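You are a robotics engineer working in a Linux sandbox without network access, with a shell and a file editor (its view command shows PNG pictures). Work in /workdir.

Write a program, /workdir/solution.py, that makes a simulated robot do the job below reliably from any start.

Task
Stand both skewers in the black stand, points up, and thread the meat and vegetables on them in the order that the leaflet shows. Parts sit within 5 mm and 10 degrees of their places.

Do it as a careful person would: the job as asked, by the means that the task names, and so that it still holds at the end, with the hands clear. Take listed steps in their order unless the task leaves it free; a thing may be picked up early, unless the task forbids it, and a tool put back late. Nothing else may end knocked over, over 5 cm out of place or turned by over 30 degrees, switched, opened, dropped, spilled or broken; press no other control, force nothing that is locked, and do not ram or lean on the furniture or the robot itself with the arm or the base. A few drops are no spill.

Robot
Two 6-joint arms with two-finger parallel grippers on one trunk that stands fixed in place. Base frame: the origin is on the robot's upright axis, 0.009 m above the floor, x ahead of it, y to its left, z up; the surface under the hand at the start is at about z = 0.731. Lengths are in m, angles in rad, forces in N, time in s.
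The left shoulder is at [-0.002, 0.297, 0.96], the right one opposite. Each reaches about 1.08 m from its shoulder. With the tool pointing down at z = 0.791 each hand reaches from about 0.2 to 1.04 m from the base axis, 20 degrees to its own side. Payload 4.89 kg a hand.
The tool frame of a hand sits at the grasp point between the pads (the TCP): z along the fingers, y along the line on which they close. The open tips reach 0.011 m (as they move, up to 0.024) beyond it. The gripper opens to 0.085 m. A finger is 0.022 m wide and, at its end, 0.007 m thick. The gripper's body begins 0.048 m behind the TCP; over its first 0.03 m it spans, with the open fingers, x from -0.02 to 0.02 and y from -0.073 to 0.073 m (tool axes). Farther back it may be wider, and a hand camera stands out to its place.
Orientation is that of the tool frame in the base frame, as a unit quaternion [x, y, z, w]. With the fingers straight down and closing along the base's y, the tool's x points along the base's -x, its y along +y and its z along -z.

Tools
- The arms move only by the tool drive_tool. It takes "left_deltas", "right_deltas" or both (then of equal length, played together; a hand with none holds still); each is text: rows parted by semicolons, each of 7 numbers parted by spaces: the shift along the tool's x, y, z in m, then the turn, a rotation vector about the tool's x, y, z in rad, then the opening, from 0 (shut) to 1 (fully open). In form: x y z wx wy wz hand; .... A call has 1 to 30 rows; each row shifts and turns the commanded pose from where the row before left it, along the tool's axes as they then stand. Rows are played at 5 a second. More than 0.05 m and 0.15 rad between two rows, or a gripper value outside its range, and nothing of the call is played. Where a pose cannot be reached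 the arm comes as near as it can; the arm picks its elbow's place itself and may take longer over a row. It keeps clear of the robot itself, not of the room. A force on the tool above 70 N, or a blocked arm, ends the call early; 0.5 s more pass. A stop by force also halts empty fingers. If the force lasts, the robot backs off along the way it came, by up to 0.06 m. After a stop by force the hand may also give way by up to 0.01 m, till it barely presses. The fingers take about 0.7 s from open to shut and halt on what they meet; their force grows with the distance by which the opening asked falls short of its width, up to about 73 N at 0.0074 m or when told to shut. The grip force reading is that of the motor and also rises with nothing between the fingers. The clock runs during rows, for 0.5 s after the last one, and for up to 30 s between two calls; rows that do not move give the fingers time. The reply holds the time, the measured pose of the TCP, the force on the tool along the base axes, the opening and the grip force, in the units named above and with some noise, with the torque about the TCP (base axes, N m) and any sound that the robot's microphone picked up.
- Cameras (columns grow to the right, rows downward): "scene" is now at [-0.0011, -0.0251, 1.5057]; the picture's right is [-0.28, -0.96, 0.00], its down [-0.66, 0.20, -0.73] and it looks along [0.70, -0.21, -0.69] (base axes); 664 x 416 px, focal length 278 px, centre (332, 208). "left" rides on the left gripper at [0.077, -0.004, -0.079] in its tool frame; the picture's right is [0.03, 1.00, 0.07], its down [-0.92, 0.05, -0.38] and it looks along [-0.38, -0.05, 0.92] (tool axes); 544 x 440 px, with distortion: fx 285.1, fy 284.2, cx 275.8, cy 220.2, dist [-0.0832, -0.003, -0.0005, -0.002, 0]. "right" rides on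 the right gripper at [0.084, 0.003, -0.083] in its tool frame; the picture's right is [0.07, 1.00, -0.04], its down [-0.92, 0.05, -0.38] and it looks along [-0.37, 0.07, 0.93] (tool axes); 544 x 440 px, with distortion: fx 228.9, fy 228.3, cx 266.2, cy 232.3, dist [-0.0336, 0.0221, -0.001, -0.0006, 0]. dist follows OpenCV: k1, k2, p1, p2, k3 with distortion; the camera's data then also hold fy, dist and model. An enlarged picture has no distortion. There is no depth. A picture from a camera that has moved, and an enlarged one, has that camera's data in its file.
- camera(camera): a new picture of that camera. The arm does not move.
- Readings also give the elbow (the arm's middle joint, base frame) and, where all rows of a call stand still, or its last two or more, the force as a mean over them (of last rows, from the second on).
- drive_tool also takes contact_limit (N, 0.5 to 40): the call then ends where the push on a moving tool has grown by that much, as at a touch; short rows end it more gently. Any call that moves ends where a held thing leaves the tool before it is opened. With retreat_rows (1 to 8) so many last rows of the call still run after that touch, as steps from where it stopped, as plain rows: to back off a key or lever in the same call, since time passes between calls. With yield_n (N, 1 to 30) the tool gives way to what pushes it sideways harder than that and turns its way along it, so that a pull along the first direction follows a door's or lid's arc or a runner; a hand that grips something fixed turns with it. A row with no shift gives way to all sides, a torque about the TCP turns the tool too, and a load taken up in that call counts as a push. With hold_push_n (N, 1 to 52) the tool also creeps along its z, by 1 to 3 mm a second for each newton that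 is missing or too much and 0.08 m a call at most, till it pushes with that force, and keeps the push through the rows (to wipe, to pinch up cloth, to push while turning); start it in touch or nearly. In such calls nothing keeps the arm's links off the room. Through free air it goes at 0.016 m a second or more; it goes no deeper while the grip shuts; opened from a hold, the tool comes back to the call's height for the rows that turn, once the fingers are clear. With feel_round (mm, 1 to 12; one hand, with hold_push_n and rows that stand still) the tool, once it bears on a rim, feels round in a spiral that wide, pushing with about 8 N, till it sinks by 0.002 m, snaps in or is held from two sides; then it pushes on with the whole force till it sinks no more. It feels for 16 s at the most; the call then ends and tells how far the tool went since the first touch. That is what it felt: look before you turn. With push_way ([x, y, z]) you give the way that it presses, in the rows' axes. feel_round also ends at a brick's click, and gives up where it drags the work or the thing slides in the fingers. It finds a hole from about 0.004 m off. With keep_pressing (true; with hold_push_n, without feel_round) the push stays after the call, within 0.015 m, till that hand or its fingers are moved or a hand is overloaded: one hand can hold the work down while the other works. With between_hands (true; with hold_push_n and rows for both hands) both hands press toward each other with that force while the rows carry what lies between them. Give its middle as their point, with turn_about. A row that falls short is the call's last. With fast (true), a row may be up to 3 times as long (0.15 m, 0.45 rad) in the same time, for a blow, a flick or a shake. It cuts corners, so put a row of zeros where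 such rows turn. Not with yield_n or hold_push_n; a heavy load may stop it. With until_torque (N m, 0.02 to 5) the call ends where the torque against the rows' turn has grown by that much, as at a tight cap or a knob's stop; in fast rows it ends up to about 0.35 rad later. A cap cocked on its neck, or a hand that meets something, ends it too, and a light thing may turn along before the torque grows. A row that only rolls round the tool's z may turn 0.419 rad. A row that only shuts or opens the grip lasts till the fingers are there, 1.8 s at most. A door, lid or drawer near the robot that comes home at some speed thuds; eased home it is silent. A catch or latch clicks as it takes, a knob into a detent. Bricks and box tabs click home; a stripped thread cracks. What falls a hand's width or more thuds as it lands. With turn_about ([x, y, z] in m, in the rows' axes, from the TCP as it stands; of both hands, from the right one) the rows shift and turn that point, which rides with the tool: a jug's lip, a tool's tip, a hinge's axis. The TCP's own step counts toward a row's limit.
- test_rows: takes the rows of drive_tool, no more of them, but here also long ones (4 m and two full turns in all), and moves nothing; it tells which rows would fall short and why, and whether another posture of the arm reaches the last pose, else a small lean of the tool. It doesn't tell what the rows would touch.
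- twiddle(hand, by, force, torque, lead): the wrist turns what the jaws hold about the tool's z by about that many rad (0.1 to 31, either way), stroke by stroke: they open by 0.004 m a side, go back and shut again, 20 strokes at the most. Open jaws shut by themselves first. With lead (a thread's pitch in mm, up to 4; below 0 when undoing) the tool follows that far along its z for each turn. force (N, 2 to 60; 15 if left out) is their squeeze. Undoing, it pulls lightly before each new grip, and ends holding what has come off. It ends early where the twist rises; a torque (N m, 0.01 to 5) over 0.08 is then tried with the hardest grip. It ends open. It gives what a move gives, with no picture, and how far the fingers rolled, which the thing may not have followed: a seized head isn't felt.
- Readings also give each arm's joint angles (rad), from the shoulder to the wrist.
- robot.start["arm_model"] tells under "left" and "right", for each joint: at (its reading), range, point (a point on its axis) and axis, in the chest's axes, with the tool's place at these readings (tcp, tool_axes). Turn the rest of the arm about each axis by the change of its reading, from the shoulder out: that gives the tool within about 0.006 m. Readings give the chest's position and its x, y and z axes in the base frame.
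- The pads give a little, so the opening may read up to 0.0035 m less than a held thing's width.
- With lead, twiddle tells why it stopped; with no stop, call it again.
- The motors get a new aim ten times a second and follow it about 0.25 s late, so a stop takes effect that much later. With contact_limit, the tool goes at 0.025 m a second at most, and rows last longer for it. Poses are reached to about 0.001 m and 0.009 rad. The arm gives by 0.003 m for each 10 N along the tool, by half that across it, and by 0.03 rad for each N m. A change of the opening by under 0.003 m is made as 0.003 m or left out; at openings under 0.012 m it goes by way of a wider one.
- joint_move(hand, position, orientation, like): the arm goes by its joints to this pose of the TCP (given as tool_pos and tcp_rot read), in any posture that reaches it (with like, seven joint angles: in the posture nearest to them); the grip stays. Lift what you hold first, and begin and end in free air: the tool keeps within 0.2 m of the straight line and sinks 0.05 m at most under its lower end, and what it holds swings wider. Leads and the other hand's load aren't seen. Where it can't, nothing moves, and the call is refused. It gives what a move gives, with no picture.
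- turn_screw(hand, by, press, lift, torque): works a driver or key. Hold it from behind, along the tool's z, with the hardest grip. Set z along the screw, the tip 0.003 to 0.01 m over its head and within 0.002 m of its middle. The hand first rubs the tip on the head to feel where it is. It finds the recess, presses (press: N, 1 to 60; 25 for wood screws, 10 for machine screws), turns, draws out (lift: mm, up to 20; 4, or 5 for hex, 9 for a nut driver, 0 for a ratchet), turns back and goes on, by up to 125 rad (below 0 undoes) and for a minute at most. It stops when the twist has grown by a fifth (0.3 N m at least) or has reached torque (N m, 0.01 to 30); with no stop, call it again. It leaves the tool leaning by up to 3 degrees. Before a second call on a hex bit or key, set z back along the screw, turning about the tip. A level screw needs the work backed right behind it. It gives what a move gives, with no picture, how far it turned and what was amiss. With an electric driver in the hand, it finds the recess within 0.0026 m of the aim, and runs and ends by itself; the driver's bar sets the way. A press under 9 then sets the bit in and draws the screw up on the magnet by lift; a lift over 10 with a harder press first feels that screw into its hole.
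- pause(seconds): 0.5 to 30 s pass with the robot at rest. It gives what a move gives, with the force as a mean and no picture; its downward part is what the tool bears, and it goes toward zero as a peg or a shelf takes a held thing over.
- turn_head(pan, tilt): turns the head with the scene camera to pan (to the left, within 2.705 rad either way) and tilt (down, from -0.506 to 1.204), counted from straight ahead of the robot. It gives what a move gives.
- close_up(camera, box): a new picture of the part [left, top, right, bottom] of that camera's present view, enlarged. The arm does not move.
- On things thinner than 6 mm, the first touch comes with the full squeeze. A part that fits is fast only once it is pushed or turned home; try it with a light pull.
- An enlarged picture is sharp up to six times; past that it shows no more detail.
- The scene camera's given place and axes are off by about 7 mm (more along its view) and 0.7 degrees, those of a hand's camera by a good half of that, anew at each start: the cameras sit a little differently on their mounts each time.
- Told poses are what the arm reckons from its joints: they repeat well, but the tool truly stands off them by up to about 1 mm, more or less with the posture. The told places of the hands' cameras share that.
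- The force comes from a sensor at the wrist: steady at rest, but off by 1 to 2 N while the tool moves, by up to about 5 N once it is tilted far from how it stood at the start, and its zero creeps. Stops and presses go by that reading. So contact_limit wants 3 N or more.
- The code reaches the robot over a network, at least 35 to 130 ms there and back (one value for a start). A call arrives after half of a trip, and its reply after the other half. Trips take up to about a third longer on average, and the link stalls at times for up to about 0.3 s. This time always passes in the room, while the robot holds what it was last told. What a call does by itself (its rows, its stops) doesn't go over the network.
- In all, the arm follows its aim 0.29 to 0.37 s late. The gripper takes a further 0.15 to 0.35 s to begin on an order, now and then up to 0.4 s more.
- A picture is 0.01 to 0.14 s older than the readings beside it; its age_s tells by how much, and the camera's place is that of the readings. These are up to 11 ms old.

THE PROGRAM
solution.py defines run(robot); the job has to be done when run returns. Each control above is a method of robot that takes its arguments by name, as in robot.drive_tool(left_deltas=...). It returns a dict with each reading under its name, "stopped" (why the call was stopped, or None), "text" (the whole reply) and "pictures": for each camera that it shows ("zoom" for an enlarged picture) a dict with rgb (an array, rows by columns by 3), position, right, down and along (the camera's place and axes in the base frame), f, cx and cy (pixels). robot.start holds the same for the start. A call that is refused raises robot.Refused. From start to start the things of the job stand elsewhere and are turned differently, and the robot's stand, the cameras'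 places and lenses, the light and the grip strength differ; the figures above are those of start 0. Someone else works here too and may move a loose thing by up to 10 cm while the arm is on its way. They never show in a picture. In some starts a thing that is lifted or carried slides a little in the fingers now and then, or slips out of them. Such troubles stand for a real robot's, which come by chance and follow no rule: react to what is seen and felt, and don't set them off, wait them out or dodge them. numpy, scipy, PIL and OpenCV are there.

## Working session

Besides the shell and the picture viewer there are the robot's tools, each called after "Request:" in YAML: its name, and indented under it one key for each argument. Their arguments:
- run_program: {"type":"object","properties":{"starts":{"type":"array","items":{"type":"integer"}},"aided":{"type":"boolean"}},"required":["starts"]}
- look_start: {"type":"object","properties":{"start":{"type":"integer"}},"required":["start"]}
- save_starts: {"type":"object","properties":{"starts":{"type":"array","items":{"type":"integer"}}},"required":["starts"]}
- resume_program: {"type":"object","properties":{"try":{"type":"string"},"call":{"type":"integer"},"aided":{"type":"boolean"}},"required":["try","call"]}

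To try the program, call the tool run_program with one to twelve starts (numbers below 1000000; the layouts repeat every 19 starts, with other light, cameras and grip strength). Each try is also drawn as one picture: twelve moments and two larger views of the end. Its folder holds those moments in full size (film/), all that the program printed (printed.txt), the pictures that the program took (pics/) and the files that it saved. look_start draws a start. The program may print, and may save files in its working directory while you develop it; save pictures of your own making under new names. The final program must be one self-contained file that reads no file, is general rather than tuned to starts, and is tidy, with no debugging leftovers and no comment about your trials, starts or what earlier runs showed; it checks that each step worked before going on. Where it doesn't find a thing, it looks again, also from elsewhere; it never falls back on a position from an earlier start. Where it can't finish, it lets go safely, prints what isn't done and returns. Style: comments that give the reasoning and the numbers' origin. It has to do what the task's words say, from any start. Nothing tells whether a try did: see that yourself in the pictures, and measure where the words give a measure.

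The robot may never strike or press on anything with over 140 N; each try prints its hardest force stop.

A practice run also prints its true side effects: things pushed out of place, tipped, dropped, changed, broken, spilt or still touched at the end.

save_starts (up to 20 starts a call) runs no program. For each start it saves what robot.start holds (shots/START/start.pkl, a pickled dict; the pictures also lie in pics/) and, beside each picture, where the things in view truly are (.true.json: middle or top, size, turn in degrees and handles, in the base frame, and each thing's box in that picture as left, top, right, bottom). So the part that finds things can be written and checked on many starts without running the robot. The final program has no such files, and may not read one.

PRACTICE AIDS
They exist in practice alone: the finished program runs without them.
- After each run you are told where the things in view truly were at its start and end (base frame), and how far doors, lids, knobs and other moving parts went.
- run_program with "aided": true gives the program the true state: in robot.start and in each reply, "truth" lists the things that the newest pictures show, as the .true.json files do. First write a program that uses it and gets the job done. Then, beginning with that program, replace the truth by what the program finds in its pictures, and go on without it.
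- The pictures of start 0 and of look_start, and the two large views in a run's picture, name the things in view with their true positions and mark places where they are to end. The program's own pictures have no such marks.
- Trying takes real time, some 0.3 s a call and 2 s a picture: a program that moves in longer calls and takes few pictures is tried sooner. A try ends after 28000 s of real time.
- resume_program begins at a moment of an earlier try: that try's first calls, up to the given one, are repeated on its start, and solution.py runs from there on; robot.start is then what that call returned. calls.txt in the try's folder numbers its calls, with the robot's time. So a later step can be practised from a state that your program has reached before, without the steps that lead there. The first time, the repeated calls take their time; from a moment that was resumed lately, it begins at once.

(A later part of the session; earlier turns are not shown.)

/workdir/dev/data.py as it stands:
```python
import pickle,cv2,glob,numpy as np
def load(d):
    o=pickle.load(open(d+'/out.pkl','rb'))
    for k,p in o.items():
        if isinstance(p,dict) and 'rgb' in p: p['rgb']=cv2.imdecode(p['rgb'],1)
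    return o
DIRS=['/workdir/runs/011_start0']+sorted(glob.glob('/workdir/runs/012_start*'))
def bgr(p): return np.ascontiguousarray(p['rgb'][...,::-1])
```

```bash
cd /workdir && cat dev/parts/60_table.py dev/parts/70_plan.py
```

```text
# ---------------------------------------------------------------- what is on the table

@dataclass(eq=False)
class Block:
    """An upright prism under this pose: a rectangle with the half sizes core, grown by a radius."""
    pose: Pose
    radius: float
    core: tuple = (0, 0)

    def beside(self, points):
        beyond = np.abs(self.pose.inverse()(points)[..., :2]) - self.core
        return np.linalg.norm(np.maximum(beyond, 0), axis=-1) - self.radius


def hand_balls(opening):
    """Rows of x, y, z (tool axes) and radius of balls that cover the gripper and its camera."""
    half = opening / 2 / MM
    tip = 24 - 57 + np.sqrt(57 ** 2 - (half - 5) ** 2)  # the fingers swing on 57 mm links
    finger = [(x, half + 3.5, tip - back, 3.5) for x in (-9, 0, 9) for back in (2, 10, 19, 28, 37)]
    finger += [(0, half + 5, tip - 28, 11), (0, half + 10, tip - 48, 15), (0, 54, -60, 20), (0, 22, -62, 21)]
    body = [(0, 0, -z, 42) for z in (100, 135, 170, 205)] + [(80, 0, -98, 27), (-42, 0, -100, 24)]
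    return MM * np.vstack([finger, np.multiply(finger, [1, -1, 1, 1]), body])


class Table:
    """Where the things were last seen, and how far the job has come."""
    LEAFLET_LEAN, LEAFLET_TOP = 30 * DEG, 0.27

    def __init__(self):
        self.z = 0.731  # as the task gives it, until it is measured
        self.plates = {}
        self.leaflet_feet = (WITHIN_REACH[1], [WITHIN_REACH[0][1]] * 2)  # x as a function of y
        self.skewers = []  # those that still lie
        self.pieces = []   # every guess, so one place may be listed as several kinds
        self.stacks = {}   # for each socket that holds a skewer, the pieces on it

    def socket(self, side):
        return self.plates[STAND](SOCKETS[side])

    def seat(self, side):
        """Where the next piece comes to rest."""
        return self.socket(side) + UP * (GUARD[1] + sum(kind.height for kind in self.stacks[side]))

    def plate_blocks(self):
        return [Block(pose + UP * plate.top, plate.corner, plate.core) for plate, pose in self.plates.items()]

    def ground(self, place):
        return max([self.z] + [block.pose.p[2] for block in self.plate_blocks() if block.beside(place) < 0])

    def settled(self, piece):
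        """A measured piece made to lie exactly on its surface, which is known better than it was seen."""
        kind, pose = piece.kind, piece.pose
        if angle_between(pose.axis, UP) < 9 * DEG:  # on a board's edge a piece leans by twice that or more
            pose = Pose(pose.p, turn_onto(pose.axis, UP) @ pose.m)
        foot = pose(kind.shape)[:, 2].min()
        drop = min((foot - self.ground(pose.p + kind.radius * level(angle)) for angle in np.arange(8) * np.pi / 4), key=abs)
        return Piece(kind, pose + -drop * UP if abs(drop) < 7 * MM else pose, piece.score)

    def before_leaflets(self, points):
        x, y, z = np.moveaxis(points, -1, 0)
        return (np.interp(y, *self.leaflet_feet) - x) * np.cos(self.LEAFLET_LEAN) + (z - self.z) * np.sin(self.LEAFLET_LEAN)

    def trace_leaflets(self, pairs):
        """Find the leaflets' lower edge from the details of their print that two views share."""
        found = [points[gaps < 1.5 * MM] for points, gaps in itertools.starmap(crossing, pairs)]
        x, y, z = np.vstack(found).T
        feet = x - (z - self.z) * np.tan(self.LEAFLET_LEAN)
        printed = (z > self.z + 0.05) & (z < self.z + self.LEAFLET_TOP) & (feet < WITHIN_REACH[0][1] + 0.1)
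        stations = np.arange(*WITHIN_REACH[1], 0.01)
        line = []
        for station in stations:
            gaps = np.where(printed, np.abs(y - station), np.inf)
            nearest = np.argsort(gaps)[:40]
            line.append(np.median(feet[nearest]) if gaps[nearest[10]] < 0.1 else WITHIN_REACH[0][1] + 0.1)
        self.leaflet_feet = (stations, line)

    def in_sight(self, view, place):
        """Whether a place on the table is in this view, with no food on a skewer in front of it."""
        if not view.shows(view.pixels(place), 0.02 * view.scale(place)):
            return False
        for side in self.stacks:
            column = view.pixels(np.linspace(self.socket(side), self.seat(side), 20))
            if np.linalg.norm(column - view.pixels(place), axis=1).min() < 0.032 * view.scale(self.seat(side)):
                return False
        return True

    def note_plates(self, view, plates):
        """Take each plate's best fit that lies on the open table; the large board comes before the small."""
        for plate in plates:
            self.plates.pop(plate, None)
        for plate in plates:
            for pose, fit in find_plate(view, plate, self.z):
                if fit > 0.3 and self.ground(pose.p) == self.z and self.before_leaflets(pose.p) > 0.03:
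                    self.plates[plate] = pose
                    break

    def note_loose_things(self, views):
        """What these views cannot show is remembered."""
        self.skewers = []
        if len(self.stacks) < len(SOCKETS):
            found = [guess for view in views for guess in find_skewers(view, self.z + SKEWER_ON_REST)
                     if self.in_sight(view, guess[1].p)]
            for score, skewer in sorted(found, key=lambda guess: -guess[0]):
                # The rest's wood can pass for brass, and a shaft that crosses it for another skewer.
                twice = any(apart(other.inverse()(skewer([UP * GUARD[1], UP * 0.12])), UP).max() < 12 * MM
                            for other in self.skewers)
                if not twice and self.before_leaflets(at_height(skewer.p, self.z)) > 0:
                    log('skewer seen', score, skewer.p, skewer.axis)  #dbg
                    self.skewers.append(skewer)
        self.pieces = [piece for piece in self.pieces if not any(self.in_sight(view, piece.pose.p) for view in views)]
        self.pieces += [piece for view in views for piece in find_pieces(view, self)
                        if piece.score > 0.25 and self.in_sight(view, piece.pose.p) and self.before_leaflets(piece.pose.p) > 0.015]

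    def blocks(self, but=None):
        """All that the hand has to keep off, but for the piece, skewer or socket that it works on."""
        blocks = self.plate_blocks() + [Block(Pose(self.z * UP), np.inf)]
        if REST in self.plates:  # its two bars
            blocks += [Block(self.plates[REST] @ Pose(MM * np.array([0, y, 31])), 6 * MM, (45 * MM, 0)) for y in (-73, 73)]
        for side in range(len(SOCKETS)):
            blocks.append(Block(Pose(self.socket(side)), 12 * MM))
            if side in self.stacks and side != but:
                blocks += [Block(Pose(self.seat(side)), AUBERGINE.radius + 2 * MM),
                           Block(Pose(self.socket(side) + UP * SHAFT[1]), SHAFT[2] + 4 * MM)]
        for skewer in self.skewers:
            if not (isinstance(but, Pose) and apart(skewer.p, but.p) < 0.025):
                blocks += [Block(Pose(skewer(UP * (low + high) / 2) + UP * radius, rot(UP * bearing(skewer.axis))),
                                 MM, ((high - low) / 2, radius)) for low, high, radius in (TANG, HANDLE, GUARD, SHAFT)]
        for piece in self.pieces:
            if piece.score > 0.42 and not (isinstance(but, Piece) and apart(piece.pose.p, but.pose.p) < 0.022):
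                blocks.append(Block(Pose(piece.pose.p + UP * (piece.kind.height / 2 + 2 * MM)), piece.kind.radius + MM))
        return blocks

    def room(self, arm, pose, opening, blocks):
        """The least gap around the hand and the wrist. Heights are known better, so gaps above count fourfold."""
        balls = hand_balls(opening)
        points = np.vstack([pose(balls[:, :3]), arm.posture(pose)[1]])
        radii = np.append(balls[:, 3], [0.062] * 4)
        gaps = [np.maximum(self.before_leaflets(points), points[:, 2] - self.z - self.LEAFLET_TOP) - radii]
        for block in blocks:
            above = points[:, 2] - block.pose.p[2]
            direct = np.hypot(np.maximum(block.beside(points), 0), np.maximum(above, 0))
            gaps.append(np.maximum(direct - radii, 4 * (above - radii)))
        return np.min(gaps)
# ---------------------------------------------------------------- choosing how to hold things

# At this tilt a skewer passes in front of the hand's camera, and the wrist stays 40 mm over the table.
FOOD_TILT = 49 * DEG
PAD_CORNER = MM * np.array([-9, 0, 21])  # 2.5 mm inside the pads' lowest corner at that tilt
PAD_MIDDLE = MM * np.array([-3, 0, 15])  # a shaft through here runs across the whole pad
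SHAFT_GRIP = GUARD[1] + 24 * MM          # the pads just clear the guard
TRAVEL = 0.34                            # over the table: the skewers' points, a held piece, and 0.05 of sinking
ROOMY = 8 * MM


@dataclass(eq=False)
class Visit:
    """A pose of the hand among the things, reached straight down from a gate above them."""
    arm: Arm
    pose: Pose
    gate: Pose
    opening: float
    cost: float


def cheapest(visits):
    return min(filter(None, visits), key=lambda visit: visit.cost, default=None)


def visit(table, arm, pose, opening, blocks, cost=0.0, height=TRAVEL):
    """The visit to this pose, dearer where it is tight or far; None if it cannot be made."""
    if not arm.posture(pose):
        return None
    room = table.room(arm, pose, opening, blocks)
    if room < 1.5 * MM:
        return None
    inward = unit(at_height(arm.base - pose.p, 0))
    for drawn_in in (0, 0.04):
        gate = Pose(at_height(pose.p, table.z + height) + drawn_in * inward, pose.m)
        # The pose has to stay in reach when a last look shifts it a little.
        spare = [Pose(pose.p - 5 * MM * inward, rot(UP * turn * DEG) @ pose.m) for turn in (-2, 2)]
        if arm.reaches(gate, pose, *spare):
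            slant = [Pose(p, pose.m) for p in np.linspace(pose.p, gate.p, 5)] if drawn_in else []
            if all(arm.posture(step) and table.room(arm, step, opening, blocks) > 1.5 * MM for step in slant):
                stretch = max(0.9 - arm.posture(gate)[0][3], 0)
                return Visit(arm, pose, gate, opening, cost + max(ROOMY - room, 0) / MM + 5 * stretch + 50 * drawn_in)
    return None


def width_between_pads(piece, axes):
    shape = piece.kind.shape
    return piece.kind.girth + np.ptp(piece.pose(shape) @ axes[:, 1]) - np.ptp(shape[:, 0])


def holds_on_piece(table, arm, piece, tilts=(FOOD_TILT,)):
    """Visits that put the pads on a piece's sides, the hand at these tilts against its bore."""
    kind, blocks = piece.kind, table.blocks(but=piece)
    for flip, tilt, degrees in itertools.product((0, np.pi), tilts, range(0, 360, 10)):
        frame = piece.pose @ Pose(np.zeros(3), rot(AHEAD * flip))
        axes = frame.m @ hand_axes(degrees * DEG, tilt)
        if axes[2, 2] > -0.6 or abs(axes[2, 1]) > 0.45:
            continue
        # A square piece taken across its corners may turn and come loose.
        askew = abs((degrees + 45) % 90 - 45) / 4 * kind.square + 12 * abs(axes[2, 1])
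        sideways = 1.5 * (1 - unit(piece.pose.p - arm.base) @ axes[:, 2])
        for higher, play in itertools.product((0, 4 * MM, 9 * MM), (14 * MM, 8 * MM)):
            pose = pose_with(axes, PAD_CORNER, frame(UP * (5 * MM + higher - kind.height / 2)))
            cost = askew + sideways + 20 * higher / kind.height + (14 * MM - play) / (4 * MM)
            found = visit(table, arm, pose, width_between_pads(piece, axes) + play, blocks, cost)
            yield found
            if not arm.posture(pose) or found and found.cost < cost + 1.5:
                break


def upright_grip(tool, piece):
    """A piece's pose in the tool's frame, its z taken as the end of the bore that is nearer the camera."""
    grip = tool.inverse() @ piece
    return grip if grip.axis[2] < 0 else Pose(grip.p, grip.m @ rot(AHEAD * np.pi))


def way_onto_skewer(table, arm, side, kind, grip):
    """The visit that sets a held piece on its seat; grip is the piece's pose in the tool's frame."""
    blocks, normal = table.blocks(but=side), bearing(table.plates[STAND].m[:, 0])
    tilted = rot(-UP * bearing(grip.m[2])) @ grip.m.T
    return cheapest(visit(table, arm, pose_with(rot(UP * (normal + degrees * DEG)) @ tilted, grip.p,
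                                                table.seat(side) + UP * kind.height / 2),
                          kind.girth + 14 * MM, blocks, abs(degrees) / 15) for degrees in range(-80, 81, 5))


def hold_on_skewer(table, arm, skewer):
    """The visit that takes a lying skewer by its shaft, the fingers slanting toward the handle.

    At 45 degrees to the shaft, the hand is as steep when the skewer stands as when it lies.
    """
    axes = hand_axes(bearing(-skewer.axis), 45 * DEG - np.arcsin(skewer.axis[2]) / 2)
    return visit(table, arm, pose_with(axes, PAD_MIDDLE, skewer(UP * SHAFT_GRIP)), 24 * MM, table.blocks(but=skewer))


def way_into_socket(table, arm, side, grip):
    """The visit that seats a held skewer. The hand comes from the side, so the head sees the other way across."""
    blocks = table.blocks(but=side)
    tilted = rot(-UP * bearing(grip.m[2])) @ grip.m.T
    return cheapest(visit(table, arm, pose_with(rot(UP * (bearing(table.socket(side)) - arm.side * degrees * DEG)) @ tilted,
                                                grip.p, table.socket(side)),
                          34 * MM, blocks, abs(degrees - 80) / 10, TRAVEL + 0.06) for degrees in range(35, 100, 5))
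```

```bash
cd /workdir && cat dev/parts/80_cook.py; cat dev/kp.py dev/mt.py dev/pl1.py
```

```text
# ---------------------------------------------------------------- doing the job

# The views for setting a hand's camera right. They see the same place with different parts of the
# picture and rolled both ways, which tells a shift of the camera from a turn. In degrees: heading,
# tilt and roll of the line of sight, how far the camera is turned from it, and then the distance.
SETTING_VIEWS = ((-30, 55, 0, 30, 20, 0.7), (0, 40, -70, -30, 20, 0.38), (0, 40, -70, 30, -25, 0.38),
                 (-30, 40, -140, -30, 20, 0.45), (30, 25, -140, -30, -25, 0.38), (30, 55, 0, -30, 20, 0.7),
                 (0, 40, 70, 30, 20, 0.38), (0, 40, 70, -30, -25, 0.38), (-30, 25, 140, 30, -25, 0.38))
CAMERA_PITCH = 22 * DEG
GENTLE_GRIP = 1.7  # N; five times a piece's weight
TRIES = 6


class Cook:
    def __init__(self, robot):
        self.robot = robot
        self.arms = [Arm(robot, "right"), Arm(robot, "left")]
        self.head = Camera(robot, "scene")
        self.table = Table()
        self.mistaken = []  # kinds and places at which a close look found something else

    # ---- looking about

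    def park(self, arm):
        """Up, and out of the head's view and the other arm's way."""
        if arm.aim.p[2] < self.table.z + TRAVEL - 0.01:
            arm.move(Pose(at_height(arm.aim.p, self.table.z + TRAVEL), arm.aim.m))
        home = Pose(np.array([0.4, 0.55, 1.1] if arm.side > 0 else [0.32, -0.8, 1.1]), hand_axes(0, 0, 0))
        if apart(arm.aim.p, home.p) > 0.01:
            arm.swing(home)

    def locate_stand(self, view):
        stand, fit = next(iter(find_plate(view, STAND, self.table.z)), (None, 0))
        log('stand', fit)  #dbg
        if fit < 0.4:
            raise Setback("the stand is not in sight")
        self.table.plates[STAND] = stand

    def stand_as_seen(self, view):
        """The stand's pose by one view; taken with things in the same view, that camera's error cancels."""
        stand, fit = fit_outline(STAND.shape, self.table.plates[STAND], [view.sight(STAND.tint)], SLIDE_AND_SPIN, 8 * MM)
        log('stand by', view.camera.name, fit, (stand.p - self.table.plates[STAND].p) / MM)  #dbg
        if fit < 0.3:
            raise Setback("the stand is not where it was")
        return stand

    def setting_views(self, arm):
        target = self.table.plates[STAND].p + [0.15, 0.12 * arm.side, 0.09]  # between stand and leaflets
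        for heading, tilt, roll, aside, down, distance in SETTING_VIEWS:
            sight = hand_axes(bearing(target - arm.base) - arm.side * heading * DEG, tilt * DEG, -arm.side * roll * DEG)
            axes = sight @ rot(AHEAD * arm.side * aside * DEG) @ rot(LEFT * (CAMERA_PITCH + down * DEG))
            pose = pose_with(axes, arm.camera.mount.p, target - distance * sight[:, 2])
            if arm.posture(pose):
                arm.swing(pose)
                arm.move(pose)  # so that it stands quite still
                yield arm.camera.look(target, 0.2)
        self.park(arm)

    def get_ready(self):
        """Set the cameras right, and measure the table's height and where the leaflets stand."""
        table = self.table
        for arm in self.arms:
            self.park(arm)
        self.robot.turn_head(pan=-0.2, tilt=0.75)
        self.locate_stand(self.head.look([0.8, -0.2, table.z], 1))
        stand = table.plates[STAND]
        views = [self.head.look(stand.p - 0.08 * AHEAD, 0.2), self.head.look(stand.p + [0.17, 0, 0.13], 0.28)]
        hand_views = [view for arm in self.arms for view in self.setting_views(arm)]
        pairs = matched_features(views + hand_views)
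        correct_cameras(views + hand_views, pairs)
        self.locate_stand(views[0])
        sights = [view.sight(STAND.tint) for view in hand_views]
        table.plates[STAND], fit = fit_outline(STAND.shape, table.plates[STAND], sights, (1, 1, 1, 0, 0, 1), 25 * MM)
        table.z = table.plates[STAND].p[2]
        log('ready', fit, table.plates[STAND].p, len(pairs), [c.error.p / MM for c in (self.head, *(a.camera for a in self.arms))], truth=('stand', table.plates[STAND].p + UP * 0.018))  #dbg
        table.trace_leaflets(pairs)

    def survey(self):
        """Look over the whole table, since things may have been moved."""
        table = self.table
        for arm in self.arms:
            self.park(arm)
        wide = self.head.look([0.8, -0.2, table.z], 0.38)
        parts = [self.head.look([0.8, y, table.z], 0.2) for y in (0.25, -0.2, -0.65)]
        self.locate_stand(wide)
        table.note_plates(wide, (REST, LARGE_BOARD, SMALL_BOARD))
        table.note_loose_things(parts)
        keep('survey', wide=wide, parts=parts, table=table, stack=self.head.look(table.plates[STAND].p + 0.1 * UP, 0.13))  #dbg

    # ---- reaching down and letting go

    def lower(self, arm, pose, step=2 * MM):
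        """Go on till the hand is there or touches; tells how far short it ended."""
        arm.drive(pose, step=step, contact_limit=4)
        return np.linalg.norm(arm.aim.p - pose.p)

    def let_go(self, arm, way):
        """Open, draw the fingers back from the shaft, and rise to the gate."""
        arm.jaws(way.opening)
        back = -15 * MM * arm.aim.axis
        arm.move(arm.aim + back, step=8 * MM)
        arm.move(Pose(way.gate.p + back, arm.aim.m))

    # ---- skewers

    def stand_skewer(self, side):
        table = self.table
        plans = []
        for skewer, arm in itertools.product(table.skewers, self.arms):
            hold = hold_on_skewer(table, arm, skewer)
            way = hold and way_into_socket(table, arm, side, hold.pose.inverse() @ skewer)
            if way:
                plans.append((hold.cost + way.cost, skewer, hold))
        if not plans:
            raise Setback("no skewer can be taken")
        _, skewer, hold = min(plans, key=lambda plan: plan[0])
        grip = self.take_skewer(hold, skewer)
        self.deliver(hold, lambda: self.insert(hold.arm, side, grip))

    def take_skewer(self, hold, skewer):
        """Pick it up; gives its pose in the tool's frame."""
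        arm = hold.arm
        across = unit(np.cross(skewer.axis, UP))
        arm.swing(hold.gate + 0.22 * across * np.sign(across @ (arm.base - skewer.p)))
        arm.jaws(hold.opening)
        views = [arm.camera.look(skewer(UP * 0.06), 0.11)]
        arm.move(hold.gate)
        arm.move(hold.pose + 0.07 * UP, rest=1)
        views.append(arm.camera.look(skewer(UP * 0.04), 0.085))
        normals, fits = zip(*(skewer_plane(view, skewer, 12 * MM, 0.12) for view in views))
        keep('take_skewer', views=views, skewer=skewer)  #dbg
        skewer = skewer_in_planes(skewer, [view.pose.p for view in views], normals)
        skewer, contrast = slide_to_handle(views[1], skewer, 12 * MM)
        log('skewer', fits, contrast, skewer.axis, truth=('steel', skewer(UP * 0.086)))  #dbg
        hold = hold_on_skewer(self.table, arm, skewer)
        if contrast < 0.3 or not hold:
            raise Setback("the skewer is not where it was")
        arm.move(hold.pose + 25 * MM * UP)
        short = self.lower(arm, hold.pose, 4 * MM)
        if short > 4 * MM:
            raise Setback("the fingers met something beside the skewer")
        arm.jaws(0)
        log('shut', short, arm.width, arm.squeeze, arm.force)  #dbg
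        grip = arm.pose.inverse() @ skewer
        self.check_shaft(arm)
        arm.move(arm.aim + 0.04 * UP, step=0.01)
        arm.move(hold.gate + 0.06 * UP)
        return grip

    def check_shaft(self, arm):
        if not 2.5 * MM < arm.width < 6.5 * MM:
            raise Setback("the skewer is not in the hand")

    def insert(self, arm, side, grip):
        table = self.table
        way = way_into_socket(table, arm, side, grip)
        if not way:
            raise Setback("the socket is out of reach")
        hover = UP * (12 * MM - TANG[0])
        arm.swing(way.gate)
        arm.move(way.pose + hover, rest=2)
        self.check_shaft(arm)
        near = arm.camera.look(table.plates[STAND].p, 0.13)
        table.plates[STAND] = self.stand_as_seen(near)
        socket = table.socket(side)
        # The pads keep the shaft in the hand's middle plane; the head sees where it is in that plane.
        view = self.head.look(table.plates[STAND].p + 0.1 * UP, 0.14)
        error = self.stand_as_seen(view)(SOCKETS[side]) - socket
        normal, fit = skewer_plane(view, arm.pose @ grip + error, 8 * MM, 0.19)
        held = skewer_in_planes(arm.pose @ grip, [arm.pose.p, view.pose.p - error], [arm.pose.m[:, 1], normal])
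        keep('insert', near=near, view=view, held=held, guess=arm.pose @ grip, stand=table.plates[STAND], side=side, tool=arm.pose)  #dbg
        log('held', fit, (held.p - arm.pose(grip.p)) / MM, held.axis, truth=('steel', held(UP * 0.086)))  #dbg
        seated = pose_with(turn_onto(held.axis, UP) @ arm.aim.m, arm.aim.inverse()(held.p), socket)
        arm.move(seated + UP * (4 * MM - TANG[0]), rest=1)
        self.lower(arm, seated + -5 * MM * UP)
        depth = (arm.pose.p - seated.p)[2]
        log('inserted', depth / MM, arm.force)  #dbg
        if abs(depth) > 4 * MM:
            raise Setback("the skewer did not go into its socket")
        self.let_go(arm, way)
        table.stacks[side] = []

    # ---- food

    def plan_for(self, piece, side):
        """The best hold from which a piece can go straight onto this skewer."""
        holds = []
        for arm in self.arms:
            hold = cheapest(holds_on_piece(self.table, arm, piece))
            way = hold and way_onto_skewer(self.table, arm, side, piece.kind, upright_grip(hold.pose, piece.pose))
            if way:
                hold.cost += way.cost
                holds.append(hold)
        return cheapest(holds)

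    def thread_next(self, side):
        kind = RECIPES[side][len(self.table.stacks[side])]
        guesses = [piece for piece in self.table.pieces if piece.kind is kind]
        if not guesses:
            raise Setback(f"no {kind.name} is in sight")
        guess = max(guesses, key=lambda piece: piece.score - 0.3 * sum(
            wrong is kind and apart(place, piece.pose.p) < 0.02 for wrong, place in self.mistaken))
        piece = self.inspect(guess, side)
        hold = self.plan_for(piece, side)
        if not hold:
            raise Setback(f"the {kind.name} cannot be taken")
        grip = self.take_piece(hold, piece)
        self.deliver(hold, lambda: self.thread(hold.arm, side, kind, grip))

    def inspect(self, guess, side):
        """Measure a piece from two places above it."""
        kind, place = guess.kind, guess.pose.p
        hold = self.plan_for(guess, side)
        if not hold:
            raise Setback(f"the {kind.name} cannot be taken")
        arm = hold.arm
        arm.swing(hold.gate + -0.16 * level(bearing(hold.gate.axis)))
        arm.jaws(0.075)
        views = [arm.camera.look(place, 0.06)]
        arm.swing(hold.gate)
        arm.move(hold.gate)
        views.append(arm.camera.look(place, 0.06))
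        piece = measure_piece(views, kind, place)
        keep('inspect', views=views, guess=guess, piece=piece)  #dbg
        log('inspect', kind.name, guess.score, piece.score, piece.pose.axis, truth=(kind.name, piece.pose.p))  #dbg
        if piece.score < 0.5:
            self.mistaken.append((kind, place))
            raise Setback(f"no {kind.name} is where one seemed to be")
        return self.table.settled(piece)

    def pinch(self, arm, width):
        """Close on soft food by feel.

        It gives a millimetre under 4 N, and past that the jaws press with 20 N and crush it. So the
        opening shrinks by tenths; as the jaws take no step under 3 mm, each try begins from farther out.
        """
        opening = width + 0.8 * MM
        while opening > width - 6 * MM:
            if not arm.jaws(opening, rest=0) and arm.squeeze >= GENTLE_GRIP:
                log('pinched', (opening - width) / MM, (arm.width - width) / MM, arm.squeeze)  #dbg
                return
            log('  pinch', (opening - width) / MM, (arm.width - width) / MM, arm.squeeze)  #dbg
            opening -= 0.1 * MM if arm.squeeze > GENTLE_GRIP / 3 else 0.3 * MM
            arm.jaws(width + 8 * MM, rest=0)
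        raise Setback("the fingers closed on nothing")

    def take_piece(self, hold, piece):
        """Pick it up; gives its pose in the tool's frame."""
        arm, kind = hold.arm, piece.kind
        for other in self.arms:
            if other is not arm:
                self.park(other)
        arm.swing(hold.gate)
        arm.opening = hold.opening
        arm.move(hold.pose + 0.05 * UP, rest=1)
        view = arm.camera.look(piece.pose.p, 0.045)
        pose, fit = fit_outline(kind.shape, piece.pose, [close_sight(view, kind, piece.pose.p)], SLIDE, 6 * MM)
        log('last look', arm.name, hold.cost, bearing(hold.pose.axis) / DEG, fit, (pose.p - piece.pose.p) / MM, truth=(kind.name, pose.p))  #dbg
        if fit < 0.35:
            raise Setback(f"the {kind.name} is not where it was")
        target = hold.pose + (pose.p - piece.pose.p)
        down = unit(np.cross(np.cross(UP, target.m[:, 1]), target.m[:, 1]))  # as nearly as the pads' plane allows
        arm.move(target + -0.04 * down)
        if self.lower(arm, target, 3 * MM) > 3 * MM:
            raise Setback(f"the fingers met something beside the {kind.name}")
        self.pinch(arm, width_between_pads(piece, target.m))
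        grip = upright_grip(arm.pose, pose)
        grip.p[1] = 0  # the pads have pushed it into the middle
        keep('taken', before=view, view=arm.camera.look(arm.pose(grip.p), 0.04), tool=arm.pose, grip=grip, kind=kind.name)  #dbg
        arm.move(arm.aim + 0.04 * UP, step=0.01)
        arm.move(hold.gate)
        return grip

    def thread(self, arm, side, kind, grip):
        table = self.table
        way = way_onto_skewer(table, arm, side, kind, grip)
        if not way:
            raise Setback("the skewer is out of reach")
        aside = way.gate + 0.15 * unit(at_height(arm.base - way.gate.p, 0))
        arm.swing(aside)
        arm.move(aside)
        keep('carried', view=arm.camera.look(arm.pose(grip.p), 0.04), tool=arm.pose, grip=grip, kind=kind.name)  #dbg
        far = arm.camera.look(table.plates[STAND].p, 0.14)
        table.plates[STAND] = self.stand_as_seen(far)
        point = table.socket(side) + UP * SHAFT[1]
        arm.swing(way.gate)
        arm.move(pose_with(way.pose.m, grip.p, point + UP * (kind.height / 2 + 15 * MM)), rest=2)
        held = arm.pose @ grip
        view = arm.camera.look(held.p, 0.04)
        keep('hover', far=far, view=view, tool=arm.pose, grip=grip, kind=kind.name, point=point)  #dbg
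        mouth, clear = find_bore(view, kind, held)
        shift = at_height((mouth - held.axis) * (kind.height / 2 - 1.5 * MM), 0)
        log('in hand', clear, shift / MM, arm.squeeze, truth=(kind.name, held.p + shift))  #dbg
        if clear < 0.4 or arm.squeeze < 1:
            raise Setback(f"the {kind.name} is not in the hand")
        seated = arm.aim + (table.seat(side) + UP * kind.height / 2 - held.p - shift)
        rise = point - table.seat(side)
        arm.move(seated + (rise + 6 * MM * UP), rest=1)
        if self.lower(arm, seated + (rise - kind.height * UP)) > 0:
            log('missed', (arm.pose.p - seated.p - rise) / MM, arm.force)  #dbg
            raise Setback(f"the point missed the {kind.name}'s bore")
        if not self.lower(arm, seated + 7 * MM * UP, 5 * MM):
            self.lower(arm, seated + -6 * MM * UP, MM)
        log('seated', (arm.pose.p - seated.p) / MM, arm.force, arm.squeeze)  #dbg
        self.let_go(arm, way)
        table.stacks[side].append(kind)
        keep('after', view=arm.camera.look(table.seat(side), 0.05), kind=kind.name, seat=table.seat(side))  #dbg

    def deliver(self, hold, step):
        arm = hold.arm
        try:
            step()
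        except Setback:
            arm.move(Pose(at_height(arm.aim.p, self.table.z + TRAVEL + 0.03), arm.aim.m), rest=3)
            if arm.squeeze > 0.7 and arm.width > 2.5 * MM:
                arm.swing(hold.gate)
                arm.move(hold.pose + 0.05 * UP)
                self.lower(arm, hold.pose)
                self.let_go(arm, hold)
            raise

    def work(self):
        self.get_ready()
        stacks, setbacks = self.table.stacks, collections.Counter()
        while True:
            self.survey()
            steps = sorted((len(stacks[side]) if side in stacks else -1, side) for side in (0, 1))
            steps = [step for step in steps if step[0] < 5 and setbacks[step] < 4]
            if not steps:
                return
            layer, side = steps[0]
            try:
                (self.stand_skewer if layer < 0 else self.thread_next)(side)
            except Setback as setback:
                log('! SETBACK', layer, side, setback)  #dbg
                setbacks[layer, side] += 1
                for arm in self.arms:
                    arm.jaws(min(arm.width + 8 * MM, arm.FULLY_OPEN))


def run(robot):
    Cook(robot).work()
from off import *
def back(v):
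    if isinstance(v,list): return [back(x) for x in v]
    if not isinstance(v,dict) or '_' not in v: return v
    k=v['_']
    if k=='pose': return Pose(v['p'],v['m'])
    if k=='piece': return Piece(KN[v['kind']],back(v['pose']),v['score'])
    if k=='view':
        m=v['m']; w=View(Cam(v['cam']),dict(rgb=cv2.imdecode(v['rgb'],1),position=v['p'],right=m[:,0],down=m[:,1],along=m[:,2],f=v['f'],cx=v['c'][0]+.5,cy=v['c'][1]+.5)); w.truth=v['truth']; return w
    if k=='table':
        t=Table(); t.z=v['z']; t.plates={p:back(x) for p,x in zip((STAND,REST,LARGE_BOARD,SMALL_BOARD),v['plates']) if x}; t.leaflet_feet=v['feet']; t.skewers=back(v['skewers']); t.pieces=back(v['pieces']); t.stacks={s:list(RECIPES[s][:n]) for s,n in v['stacks'].items()}; return t
KN={k.name:k for k in KINDS}
class R(dict):
    def __getattr__(s,k): s[k]=back(s[k]); return s[k]
def kept(pat,tag=None):
    for d in sorted(glob.glob('/workdir/runs/'+pat+'/kept.pkl')):
        for r in pickle.load(open(d,'rb')):
            if tag is None or r['tag'] in tag.split(): yield R(r,run=d.split('/')[-2])
import cv2,sys,glob,numpy as np,os
def montage(ims,out='/workdir/tmp/a.png',cols=3,w=480,labels=None):
    cells=[]
    for k,im in enumerate(ims):
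        lab=labels[k] if labels else None
        if isinstance(im,str): lab=lab or os.path.basename(im)[:-4]; im=cv2.imread(im)
        if im.ndim==2: im=cv2.cvtColor(im,cv2.COLOR_GRAY2BGR)
        im=cv2.resize(im,(w,int(w*im.shape[0]/im.shape[1])),interpolation=cv2.INTER_AREA if im.shape[1]>w else cv2.INTER_CUBIC)
        if lab: cv2.putText(im,lab,(3,13),0,0.42,(0,0,0),3);cv2.putText(im,lab,(3,13),0,0.42,(0,255,255),1)
        cells.append(im)
    H=max(c.shape[0] for c in cells); rows=-(-len(cells)//cols)
    o=np.zeros((rows*H,cols*w,3),np.uint8)
    for k,c in enumerate(cells): o[k//cols*H:k//cols*H+c.shape[0],k%cols*w:k%cols*w+w]=c
    if os.path.exists(out): os.remove(out)
    cv2.imwrite(out,o)
if __name__=='__main__':
    montage(sys.argv[3:],cols=int(sys.argv[1]),w=int(sys.argv[2]))
from off import *
from data import DIRS
class Rb: start=pickle.load(open('/workdir/shots/0/start.pkl','rb'))
arms=[Arm(Rb,'left'),Arm(Rb,'right')]
def world(d,trace=True):
    V,cams,T=cviews(d); t=Table(); t.z=tz(T)
    if d in NEW and trace: t.trace_leaflets(matched_features([v for k,v in V.items() if '_cal' in k or k in('cards','tile1')]))
    for n,P in (('stand',STAND),('rest',REST),('vegetable',LARGE_BOARD),('meat',SMALL_BOARD)):
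        for x in T:
            if n in x['name']: t.plates[P]=Pose(at_height(x['centre'],t.z),rot(UP*((x['yaw'])%180-90)*DEG))
    P=find_plate(V['tile1'],STAND,t.z)[0][0]; cams['scene'].error.p-=(P.p-t.plates[STAND].p)@V['tile1'].told.m
    t.note_loose_things([V['tile%d'%i] for i in range(3)])
    return V,T,t
if __name__=='__main__':
  for d in DIRS+NEW:
    V,T,t=world(d); t0=time.time(); s=d[-7:]+' sk%d'%len(t.skewers)
    for side in (0,1):
        best=[]
        for sk in t.skewers:
          for a in arms:
            h=hold_on_skewer(t,a,sk); w=h and way_into_socket(t,a,side,h.pose.inverse()@sk)
            if w: best.append((h.cost+w.cost,a.name[0],h.cost,bearing(w.pose.axis)/DEG,sk))
        if not best: s+=' NOSK'; t.stacks[side]=[]; continue
        b=min(best,key=lambda b:b[0]); s+=' %.0f%s(%.0f,%d)'%b[:4]; t.skewers.remove(b[4]); t.stacks[side]=[]
    t.skewers=[]
    for layer in range(5):
        for side in (0,1):
            K=RECIPES[side][layer]; c=[p for p in t.pieces if p.kind is K]; p=max(c,key=lambda p:p.score,default=None); best=[]
            if not p or p.score<0.45: s+=' MISS'+K.name; t.stacks[side].append(K); continue
            for a in arms:
                h=cheapest(holds_on_piece(t,a,p)); w=h and way_onto_skewer(t,a,side,K,h.pose.inverse()@p.pose)
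                if w: best.append((h.cost+w.cost,K.name[:3],a.name[0],h.cost,w.cost))
            s+=' %s:%s%.0f+%.0f'%min(best)[1:] if best else ' %s:NONE%s'%(K.name,p.pose.p[:2])
            t.pieces=[q for q in t.pieces if apart(q.pose.p,p.pose.p)>0.025]; t.stacks[side].append(K)
    print(s,'%.1fs'%(time.time()-t0),flush=True)
```

```bash
cd /workdir && ls runs | tail -20; diff <(cat dev/main.py) solution.py | head -120; cat dev/off.py
```

```text
015_start0
016_start0
017_start0
018_start0
019_start0
020_start0
021_start0
022_start0
022_start1
022_start3
023_start102
023_start106
024_start1
024_start106
025_start1
026_start1
027_start106
027_start110
027_start113
027_start117
1,1283c1,2
< import collections
< import functools
< import itertools
< from dataclasses import dataclass, field
< 
< import cv2
< import numpy as np
< from scipy.spatial.transform import Rotation
< 
< MM = 0.001
< DEG = np.pi / 180
< AHEAD, LEFT, UP = np.eye(3)
< 
< 
< # ---------------------------------------------------------------- geometry
< 
< def unit(v):
<     return v / (np.linalg.norm(v, axis=-1, keepdims=True) + 1e-12)
< 
< 
< def rot(vector):
<     return Rotation.from_rotvec(vector).as_matrix()
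< 
< 
< def bearing(v):
<     return np.arctan2(v[1], v[0])
< 
< 
< def level(angle):
<     """The level unit vector with this bearing."""
<     return np.array([np.cos(angle), np.sin(angle), 0.0])
< 
< 
< def angle_between(a, b):
<     return np.arccos(np.clip(unit(a) @ unit(b), -1, 1))
< 
< 
< def turn_onto(a, b):
<     """The shortest turn that takes direction a to direction b."""
<     return rot(unit(np.cross(a, b)) * angle_between(a, b))
< 
< 
< def at_height(point, z):
<     return np.array([point[0], point[1], z])
< 
< 
< def apart(a, b):
<     """Distance as seen from above."""
<     return np.linalg.norm(np.asarray(a)[..., :2] - np.asarray(b)[..., :2], axis=-1)
< 
< 
< @dataclass(eq=False)
< class Pose:
<     """A place p with axes m (as columns)."""
<     p: np.ndarray
<     m: np.ndarray = field(default_factory=lambda: np.eye(3))
< 
<     def __call__(self, points):
<         return np.asarray(points) @ self.m.T + self.p
< 
<     def __matmul__(self, other):
<         return Pose(self(other.p), self.m @ other.m)
< 
<     def __add__(self, shift):
<         return Pose(self.p + shift, self.m)
< 
<     @property
<     def axis(self):
<         return self.m[:, 2]
< 
<     def inverse(self):
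<         return Pose(-self.p @ self.m, self.m.T)
< 
< 
< def hand_axes(heading, tilt, roll=np.pi):
<     """Fingers tilted from straight down toward a heading; roll pi puts the camera on top."""
<     return rot(UP * heading) @ rot(-LEFT * tilt) @ np.diag([-1.0, 1, -1]) @ rot(UP * roll)
< 
< 
< def pose_with(axes, tool_point, place):
<     """The tool pose with these axes that has its tool_point at this place."""
<     return Pose(place - axes @ tool_point, axes)
< 
< 
< class Setback(Exception):
<     """A step did not work; looking again and repeating it may."""
< 
< 
< # ---------------------------------------------------------------- the things of the job
< 
< def lump(width, height, rounding, squareness=2.0):
<     """Points on a solid about z (sizes in mm) with rounded rims; squareness 2 makes it round."""
<     turn, rim = np.linspace(0, 2 * np.pi, 40, endpoint=False), np.linspace(0, np.pi / 2, 7)
<     ring = np.column_stack([np.cos(turn), np.sin(turn), 0 * turn])
<     ring /= np.linalg.norm(ring, squareness, axis=1, keepdims=True)
<     return MM * np.vstack([ring * (width / 2 - rounding * (1 - np.cos(a)))
<                            + side * UP * (height / 2 - rounding * (1 - np.sin(a))) for a in rim for side in (-1, 1)])
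< 
< 
< # Weights for red, green and blue. Those of a hue sum to zero, so grey in any light gives zero.
< REDNESS = np.array([1, -0.5, -0.5])
< GREENNESS = np.array([-0.5, 1, -0.5])
< YELLOWNESS = np.array([0.8, 0.2, -1])
< DARKNESS = -np.ones(3) / 3
< 
< 
< @dataclass(eq=False)
< class Kind:
<     """A kind of food. Each piece is alike above and below, with a 7 mm bore along its z."""
<     name: str
<     shape: np.ndarray
<     girth: float          # the opening at which the pads first feel it, across its flats
<     tint: np.ndarray      # scaled so that the skin stands out from the table by about 1
<     hue: tuple            # range of the skin's hue in degrees, red being 0
<     saturation: tuple     # range of its chroma over the sum of red, green and blue
<     square: bool = False
< 
<     @property
<     def height(self):
import pickle,glob,sys,time
from main import *
from data import load
from mt import montage
np.set_printoptions(precision=2,suppress=True,linewidth=200)
class Cam:
    def __init__(s,name): s.name=name; s.error=Pose(np.zeros(3)); s.arm=None if name=='scene' else name
def views(d):
    o=load(d); cams={n:Cam(n) for n in ('left','right','scene')}; V={}
    for k,p in o.items():
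        if k=='truth' or p.get('dist') is not None: continue
        n=p.get('cam') or (k.split('_')[0] if '_' in k else 'scene')
        V[k]=View(cams[n],p); V[k].raw=p
    return V,cams,o['truth']
def B(v): return np.ascontiguousarray(v.rgb[...,::-1])
NEW=sorted(glob.glob('/workdir/runs/014_start*'))
def cviews(d):
    V,cams,T=views(d); E=pickle.load(open('/workdir/dev/cal.pkl','rb')).get(d)
    if E:
        for n,c in cams.items(): c.error=Pose(*E[n])
    return V,cams,T
def rectv(v,O,a,b,lim,s,gamma=1,grid=0):
    uu=lim[0]+np.arange(int((lim[1]-lim[0])*s))/s; vv=lim[3]-np.arange(int((lim[3]-lim[2])*s))/s
    X=O+uu[None,:,None]*a*MM+vv[:,None,None]*b*MM; uv=v.pixels(X).astype(np.float32)
    im=(255*(cv2.remap(B(v),uv[...,0],uv[...,1],cv2.INTER_CUBIC)/255.)**gamma).astype(np.uint8)
    if grid:
      for u in range(-500,501,grid):
        x=int((u-lim[0])*s); cv2.putText(im,str(u),(x-10,12),0,0.33,(0,255,255))
        for w in range(-500,501,grid):
            y=int((lim[3]-w)*s); cv2.circle(im,(x,y),1,(0,0,255),-1); cv2.putText(im,str(w),(0,y+4),0,0.33,(0,255,255))
    return im
def tz(T): return min(t['foot_top_z'][0] for t in T if t['tilt']==0)
def kind_of(t): return next((k for k in KINDS if k.name in t['name']),None)
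def overlay(v,X,half,items,size=220,gamma=1):
    "crop about point X with outlines of point clouds"
    u=v.pixels(X); s=size/(2*half*v.scale(X)); A=np.array([[s,0,size/2-s*u[0]],[0,s,size/2-s*u[1]]])
    im=(255*(cv2.warpAffine(B(v),A,(size,size),flags=cv2.INTER_CUBIC)/255.)**gamma).astype(np.uint8)
    for pts,col in zip(items,itertools.cycle([(255,255,0),(0,255,0),(255,0,255)])):
        for p in v.pixels(outline(v,pts,36)[0] if len(pts)>3 else pts): cv2.circle(im,tuple(np.rint((A[:,:2]@p+A[:,2])*8).astype(int).tolist()),7,col,-1,cv2.LINE_AA,3)
    return im
```

```bash
cd /workdir && grep -v "  pinch" runs/023_start106/log.txt | cut -c1-170 | head -90
```

```text
   8.2 stand 0.994 
  96.4 stand 0.552 
  96.4 ready 0.782 [ 0.872 -0.001  0.743] 148 ([-1.4  0.7 -9. ] [-0.9  4.8  1.2] [-2.3 -0.5 -0.3]) | err [ 0.4  0.6 -0.8] tilt 0
  96.4 stand 0.966 
  96.4 skewer seen 0.966 [0.699 0.035 0.77 ] [ 0.242 -0.97   0.   ] 
  96.4 skewer seen 0.759 [0.638 0.02  0.77 ] [ 0.259 -0.966  0.   ] 
 110.5   plane right -0.75 -0.136 0.773 0.272 0.997 
 110.5   plane right 0.25 0.0491 0.518 0.448 1.19 
 110.5 skewer (0.997 1.19) 0.917 [ 0.254 -0.967 -0.006] | err [-0.2 -0.6  0.9] tilt 90
 115.9 shut 0 0.0047 24.8 [-0.4  1.2  0.4] 
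 127.0 stand by right 0.956 [-0.1  1.5  0. ] 
 127.0 stand by scene 0.936 [ 0.6 -1.7  0. ] 
 127.0   plane scene -9.5 1.5 12.1 0.154 0.517 
 127.0 held 0.517 [ 2.1 10.2  0.7] [-0.013 -0.068  0.998] | err [1.1 3.  1.4] tilt 5
 132.3 inserted 1.36 [ 0.2 -0.2  0.5] 
 140.8 stand 0.932 
 140.8 skewer seen 0.876 [0.697 0.035 0.77 ] [ 0.259 -0.966  0.   ] 
 152.6   plane right 0.25 -0.017 0.602 0.331 1.06 
 152.6   plane right 1.25 -0.0417 0.411 0.345 1.07 
 152.6 skewer (1.06 1.07) 0.887 [ 0.255 -0.967 -0.005] | err [-0.  -0.6  0.7] tilt 90
 158.0 shut 0 0.0047 24.3 [-0.1  0.8  0.1] 
 162.0 refused 3 it found no way there; nothing moved 
 169.2 stand by right 0.58 [-0.323  0.628  0.   ] 
 169.2 stand by scene 0.907 [ 0.744 -0.809  0.   ] 
 169.2   plane scene -2.25 -0.158 1.88 0.407 0.811 
 169.2 held 0.811 [0.5 2.3 0. ] [-0.009 -0.011  1.   ] | err [ 0.1 -0.   1. ] tilt 0
 174.6 inserted 0.906 [-0.4  0.9  0.4] 
 182.6 stand 0.914 
 194.0 inspect onion 0.898 0.938 [0.035 0.002 0.999] | err [0.8 0.7 0.9] tilt 0
 197.8 last look left 0.191 -55 0.991 [0.293 0.358 0.   ] | err [ 1.1  1.1 -0.8] tilt 0
 216.2 pinched -0.5 0.206 1.8 
 228.1 stand by left 0.753 [0.854 0.654 0.   ] 
 231.3 in hand 0.929 [-0.667 -0.26   0.   ] 2.1 | err [ 0.6  0.7 -0.6] tilt 0
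 244.5 seated [-0.552  0.389 -0.581] [ 0.4 -0.6  0.3] 1.8 
 252.9 stand 0.909 
 264.8 inspect aubergine 0.888 0.749 [-0.038 -0.003  0.999] | err [ 0.8 -0.3 -0.4] tilt 0
 268.4 last look right 0.835 5 0.895 [-0.175  0.239  0.   ] | err [ 0.6 -0.  -0.8] tilt 0
 284.5 pinched -0.2 0.11 2.2 
 292.4 stand by right 0.665 [-0.147  0.059  0.   ] 
 295.5 in hand 0.761 [-0.841  0.101  0.   ] 1.8 | err [-1.   0.5 -0.8] tilt 0
 309.2 seated [-0.191 -0.254  0.125] [-0.9  2.7  0.5] 1.5 
 320.4 stand 0.878 
 331.9 inspect lamb 0.865 0.853 [0.007 0.024 1.   ] | err [0.1 0.3 1.1] tilt 0
 335.5 last look left 2.69 -9.18 0.86 [-0.21   0.747  0.   ] | err [-0.1  1.  -0.8] tilt 0
 361.6 pinched -1.2 -0.56 1.7 
 373.6 stand by left 0.68 [0.925 0.308 0.   ] 
 376.8 in hand 0.754 [0.604 0.387 0.   ] 1.1 | err [ 0.3  1.7 -1.1] tilt 0
 390.9 seated [-0.61   0.262 -1.298] [ 0.1 -0.8 -0.3] 1.4 
 399.1 stand 0.873 
 410.0 inspect kofte 0.795 0.873 [-0.366 -0.207  0.907] | err [ 0.7  1.  -0. ] tilt 25
 416.3 last look left 3.8 -123 0.818 [0.051 0.189 0.   ] | err [ 0.8  1.2 -1.1] tilt 25
 437.3 pinched -1.39e-14 1 2.4 
 446.6 stand by left 0.515 [0.274 0.773 0.   ] 
 449.9 in hand 0.563 [ 2.  -0.6  0. ] 2.4 | err [ 2.9  0.9 -1.4] tilt 2
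 463.4 seated [ 0.831 -0.379 -0.712] [ 0.9 -0.7  0.6] 2.5 
 471.6 stand 0.876 
 483.1 inspect pepper 0.877 0.801 [ 0.977 -0.212  0.   ] | err [ 0.5  0.5 -2.3] tilt 88
 483.1 ! SETBACK 2 0 the pepper cannot be taken 
 493.4 stand 0.872 
 502.8 inspect pepper 0.868 0.804 [ 0.971 -0.24   0.   ] | err [ 0.6  0.6 -1.2] tilt 88
 502.8 ! SETBACK 2 0 the pepper cannot be taken 
 511.0 stand 0.875 
 519.9 inspect pepper 0.859 0.808 [ 0.971 -0.24   0.   ] | err [ 1.   0.5 -1.3] tilt 88
 519.9 ! SETBACK 2 0 the pepper cannot be taken 
 527.1 stand 0.871 
 540.3 inspect pepper 0.875 0.812 [ 0.976 -0.216  0.   ] | err [ 0.2  0.4 -1. ] tilt 88
 540.3 ! SETBACK 2 0 the pepper cannot be taken 
 550.1 stand 0.872 
 561.9 inspect aubergine 0.774 0.769 [-0.027 -0.012  1.   ] | err [ 0.4 -0.4 -0.3] tilt 0
 565.5 last look right 0.793 -5 0.893 [-0.647  0.328  0.   ] | err [-0.3 -0.1 -0.8] tilt 0
 580.9 pinched -0.4 0.11 1.8 
 593.2 stand by right 0.469 [0.137 0.245 0.   ] 
 597.3 in hand 0.759 [-0.13  -0.026  0.   ] 1.6 | err [-0.2 -0.4  0.2] tilt 0
 610.8 seated [-0.8  0.2 -5.1] [0.3 2.4 0.6] 1.3 
 619.2 stand 0.873 
 628.2 inspect kofte 0.681 0.858 [-0.186  0.29   0.939] | err [0.6 0.3 0.2] tilt 22
 635.2 last look left 4.13 81.5 0.805 [-0.506  0.426  0.   ] | err [ 0.1  0.7 -1.9] tilt 22
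 651.6 pinched -6.94e-15 0.601 1.9 
 658.7 stand by left 0.483 [0.189 0.588 0.   ] 
 662.1 in hand 0.574 [ 2.7 -0.5  0. ] 2 | err [ 2.4  0.4 -1.5] tilt 3
 673.5 seated [ 0.391  0.183 -1.47 ] [ 0.7 -1.5  0.8] 3.2 
 681.5 stand 0.882 
 692.9 inspect tomato 0.959 0.956 [-0.016 -0.006  1.   ] | err [-0.1  0.7 -0.4] tilt 0
 696.5 last look right 0.792 15 0.937 [-0.669 -0.128  0.   ] | err [-0.8  0.6 -0.8] tilt 0
 718.2    > drive_tool stopped in row 1 (right hand): the held thing left the tool; the commanded pose is now the measured one 
 766.4    > drive_tool stopped in row 1 (right hand): the held thing left the tool; the commanded pose is now the measured one 
 780.9 ! SETBACK 4 1 the fingers closed on nothing 
 792.9 stand 0.878 
 804.7 inspect tomato 0.956 0.959 [-0.017 -0.003  1.   ] | err [-0.1 -0.1 -0.3] tilt 0
 808.1 last look right 0.856 15 0.911 [-0.402  0.349  0.   ] | err [-0.5  0.3 -0.8] tilt 0
```

```bash
cd /workdir && cat solution.py | head -90; ls runs/027_start106
```

```text
import sys,pickle; sys.path.insert(0,'/workdir/dev')
from main import *
def run(robot):
    c=Cook(robot); out=[]
    for a in c.arms: c.park(a)
    T=robot.camera(camera='scene')['truth']
    for t in T:
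        K=next((k for k in (KOFTE,TOMATO,PEPPER) if k.name in t['name']),None)
        if not K or t['tilt']>3: continue
        X=np.array(t['centre']); a=c.arms[int(X[1]>-0.1)]
        others=[np.array(u['centre']) for u in T if u is not t and u['size'][0]<.06]
        blocks=[Block(Pose(o+.02*UP),.024) for o in others]+[Block(Pose(np.array(u['centre'])+.02*UP,rot(UP*u['yaw']*DEG)),.002,np.array(u['size'][:2])/2) for u in T if 'stand' in u['name'] or 'rest' in u['name']]
        hds=[t['yaw']*DEG+k*np.pi/2 for k in range(4)] if K.square else np.arange(0,360,10)*DEG
        Ps=[pose_with(hand_axes(hd,FOOD_TILT),PAD_CORNER,X+UP*(0.005-K.height/2)) for hd in hds]
        Ps=[P for P in Ps if a.reaches(P,P+0.3*UP) and c.table.room(a,P,.055,blocks)>.002]
        if not Ps: continue
        P=max(Ps,key=lambda P:P.axis@(X-a.base))
        def rd(r): return [r['time_s'],bool(r['stopped']),r[a.name+'_gripper_width']*1000,r[a.name+'_grip_force']]
        def j(w): a.opening=w*MM; return rd(robot.drive_tool(**{a.name+'_deltas':'0 0 0 0 0 0 %.6f'%(w/85)}))
        def where(): return min((np.array(u['centre']) for u in robot.camera(camera=a.name)['truth'] if K.name in u['name']),key=lambda p:np.linalg.norm(p-X),default=X)
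        try:
            a.swing(P+0.3*UP); a.jaws(K.girth+.012); a.move(P+0.05*UP); a.drive(P,step=.004,contact_limit=4)
            rec=[]; lifts=[]; out.append((K.name,a.name,K.girth/MM,rec,lifts)); d=1.4; lifted=False; touched=False
            while d>-3:
                w=K.girth/MM+d; o=j(K.girth/MM+9); r=j(w); p=rd(robot.pause(seconds=.5)); rec.append((w,o,r,p))
                if r[1] or r[0]-o[0]>1.95 or max(r[3],p[3])>12: break
                touched|=r[3]+p[3]>.6
                if not lifted and r[3]+p[3]>.9:
                    lifted=True; B=a.aim; x0=where(); st=a.drive(B+.012*UP,step=.004,rest=25); lifts.append((d,st,a.squeeze,(where()-x0)/MM)); a.drive(B,step=.002,contact_limit=4)
                d-=0.033 if touched else 0.2
            a.aim=a.pose; a.jaws(K.girth+.012); c.park(a)
        except Setback as e: print(e); c.park(a)
    pickle.dump(out,open('o.pkl','wb'))
calls.txt
film
film.png
o.pkl
pics
printed.txt
solution.py
```

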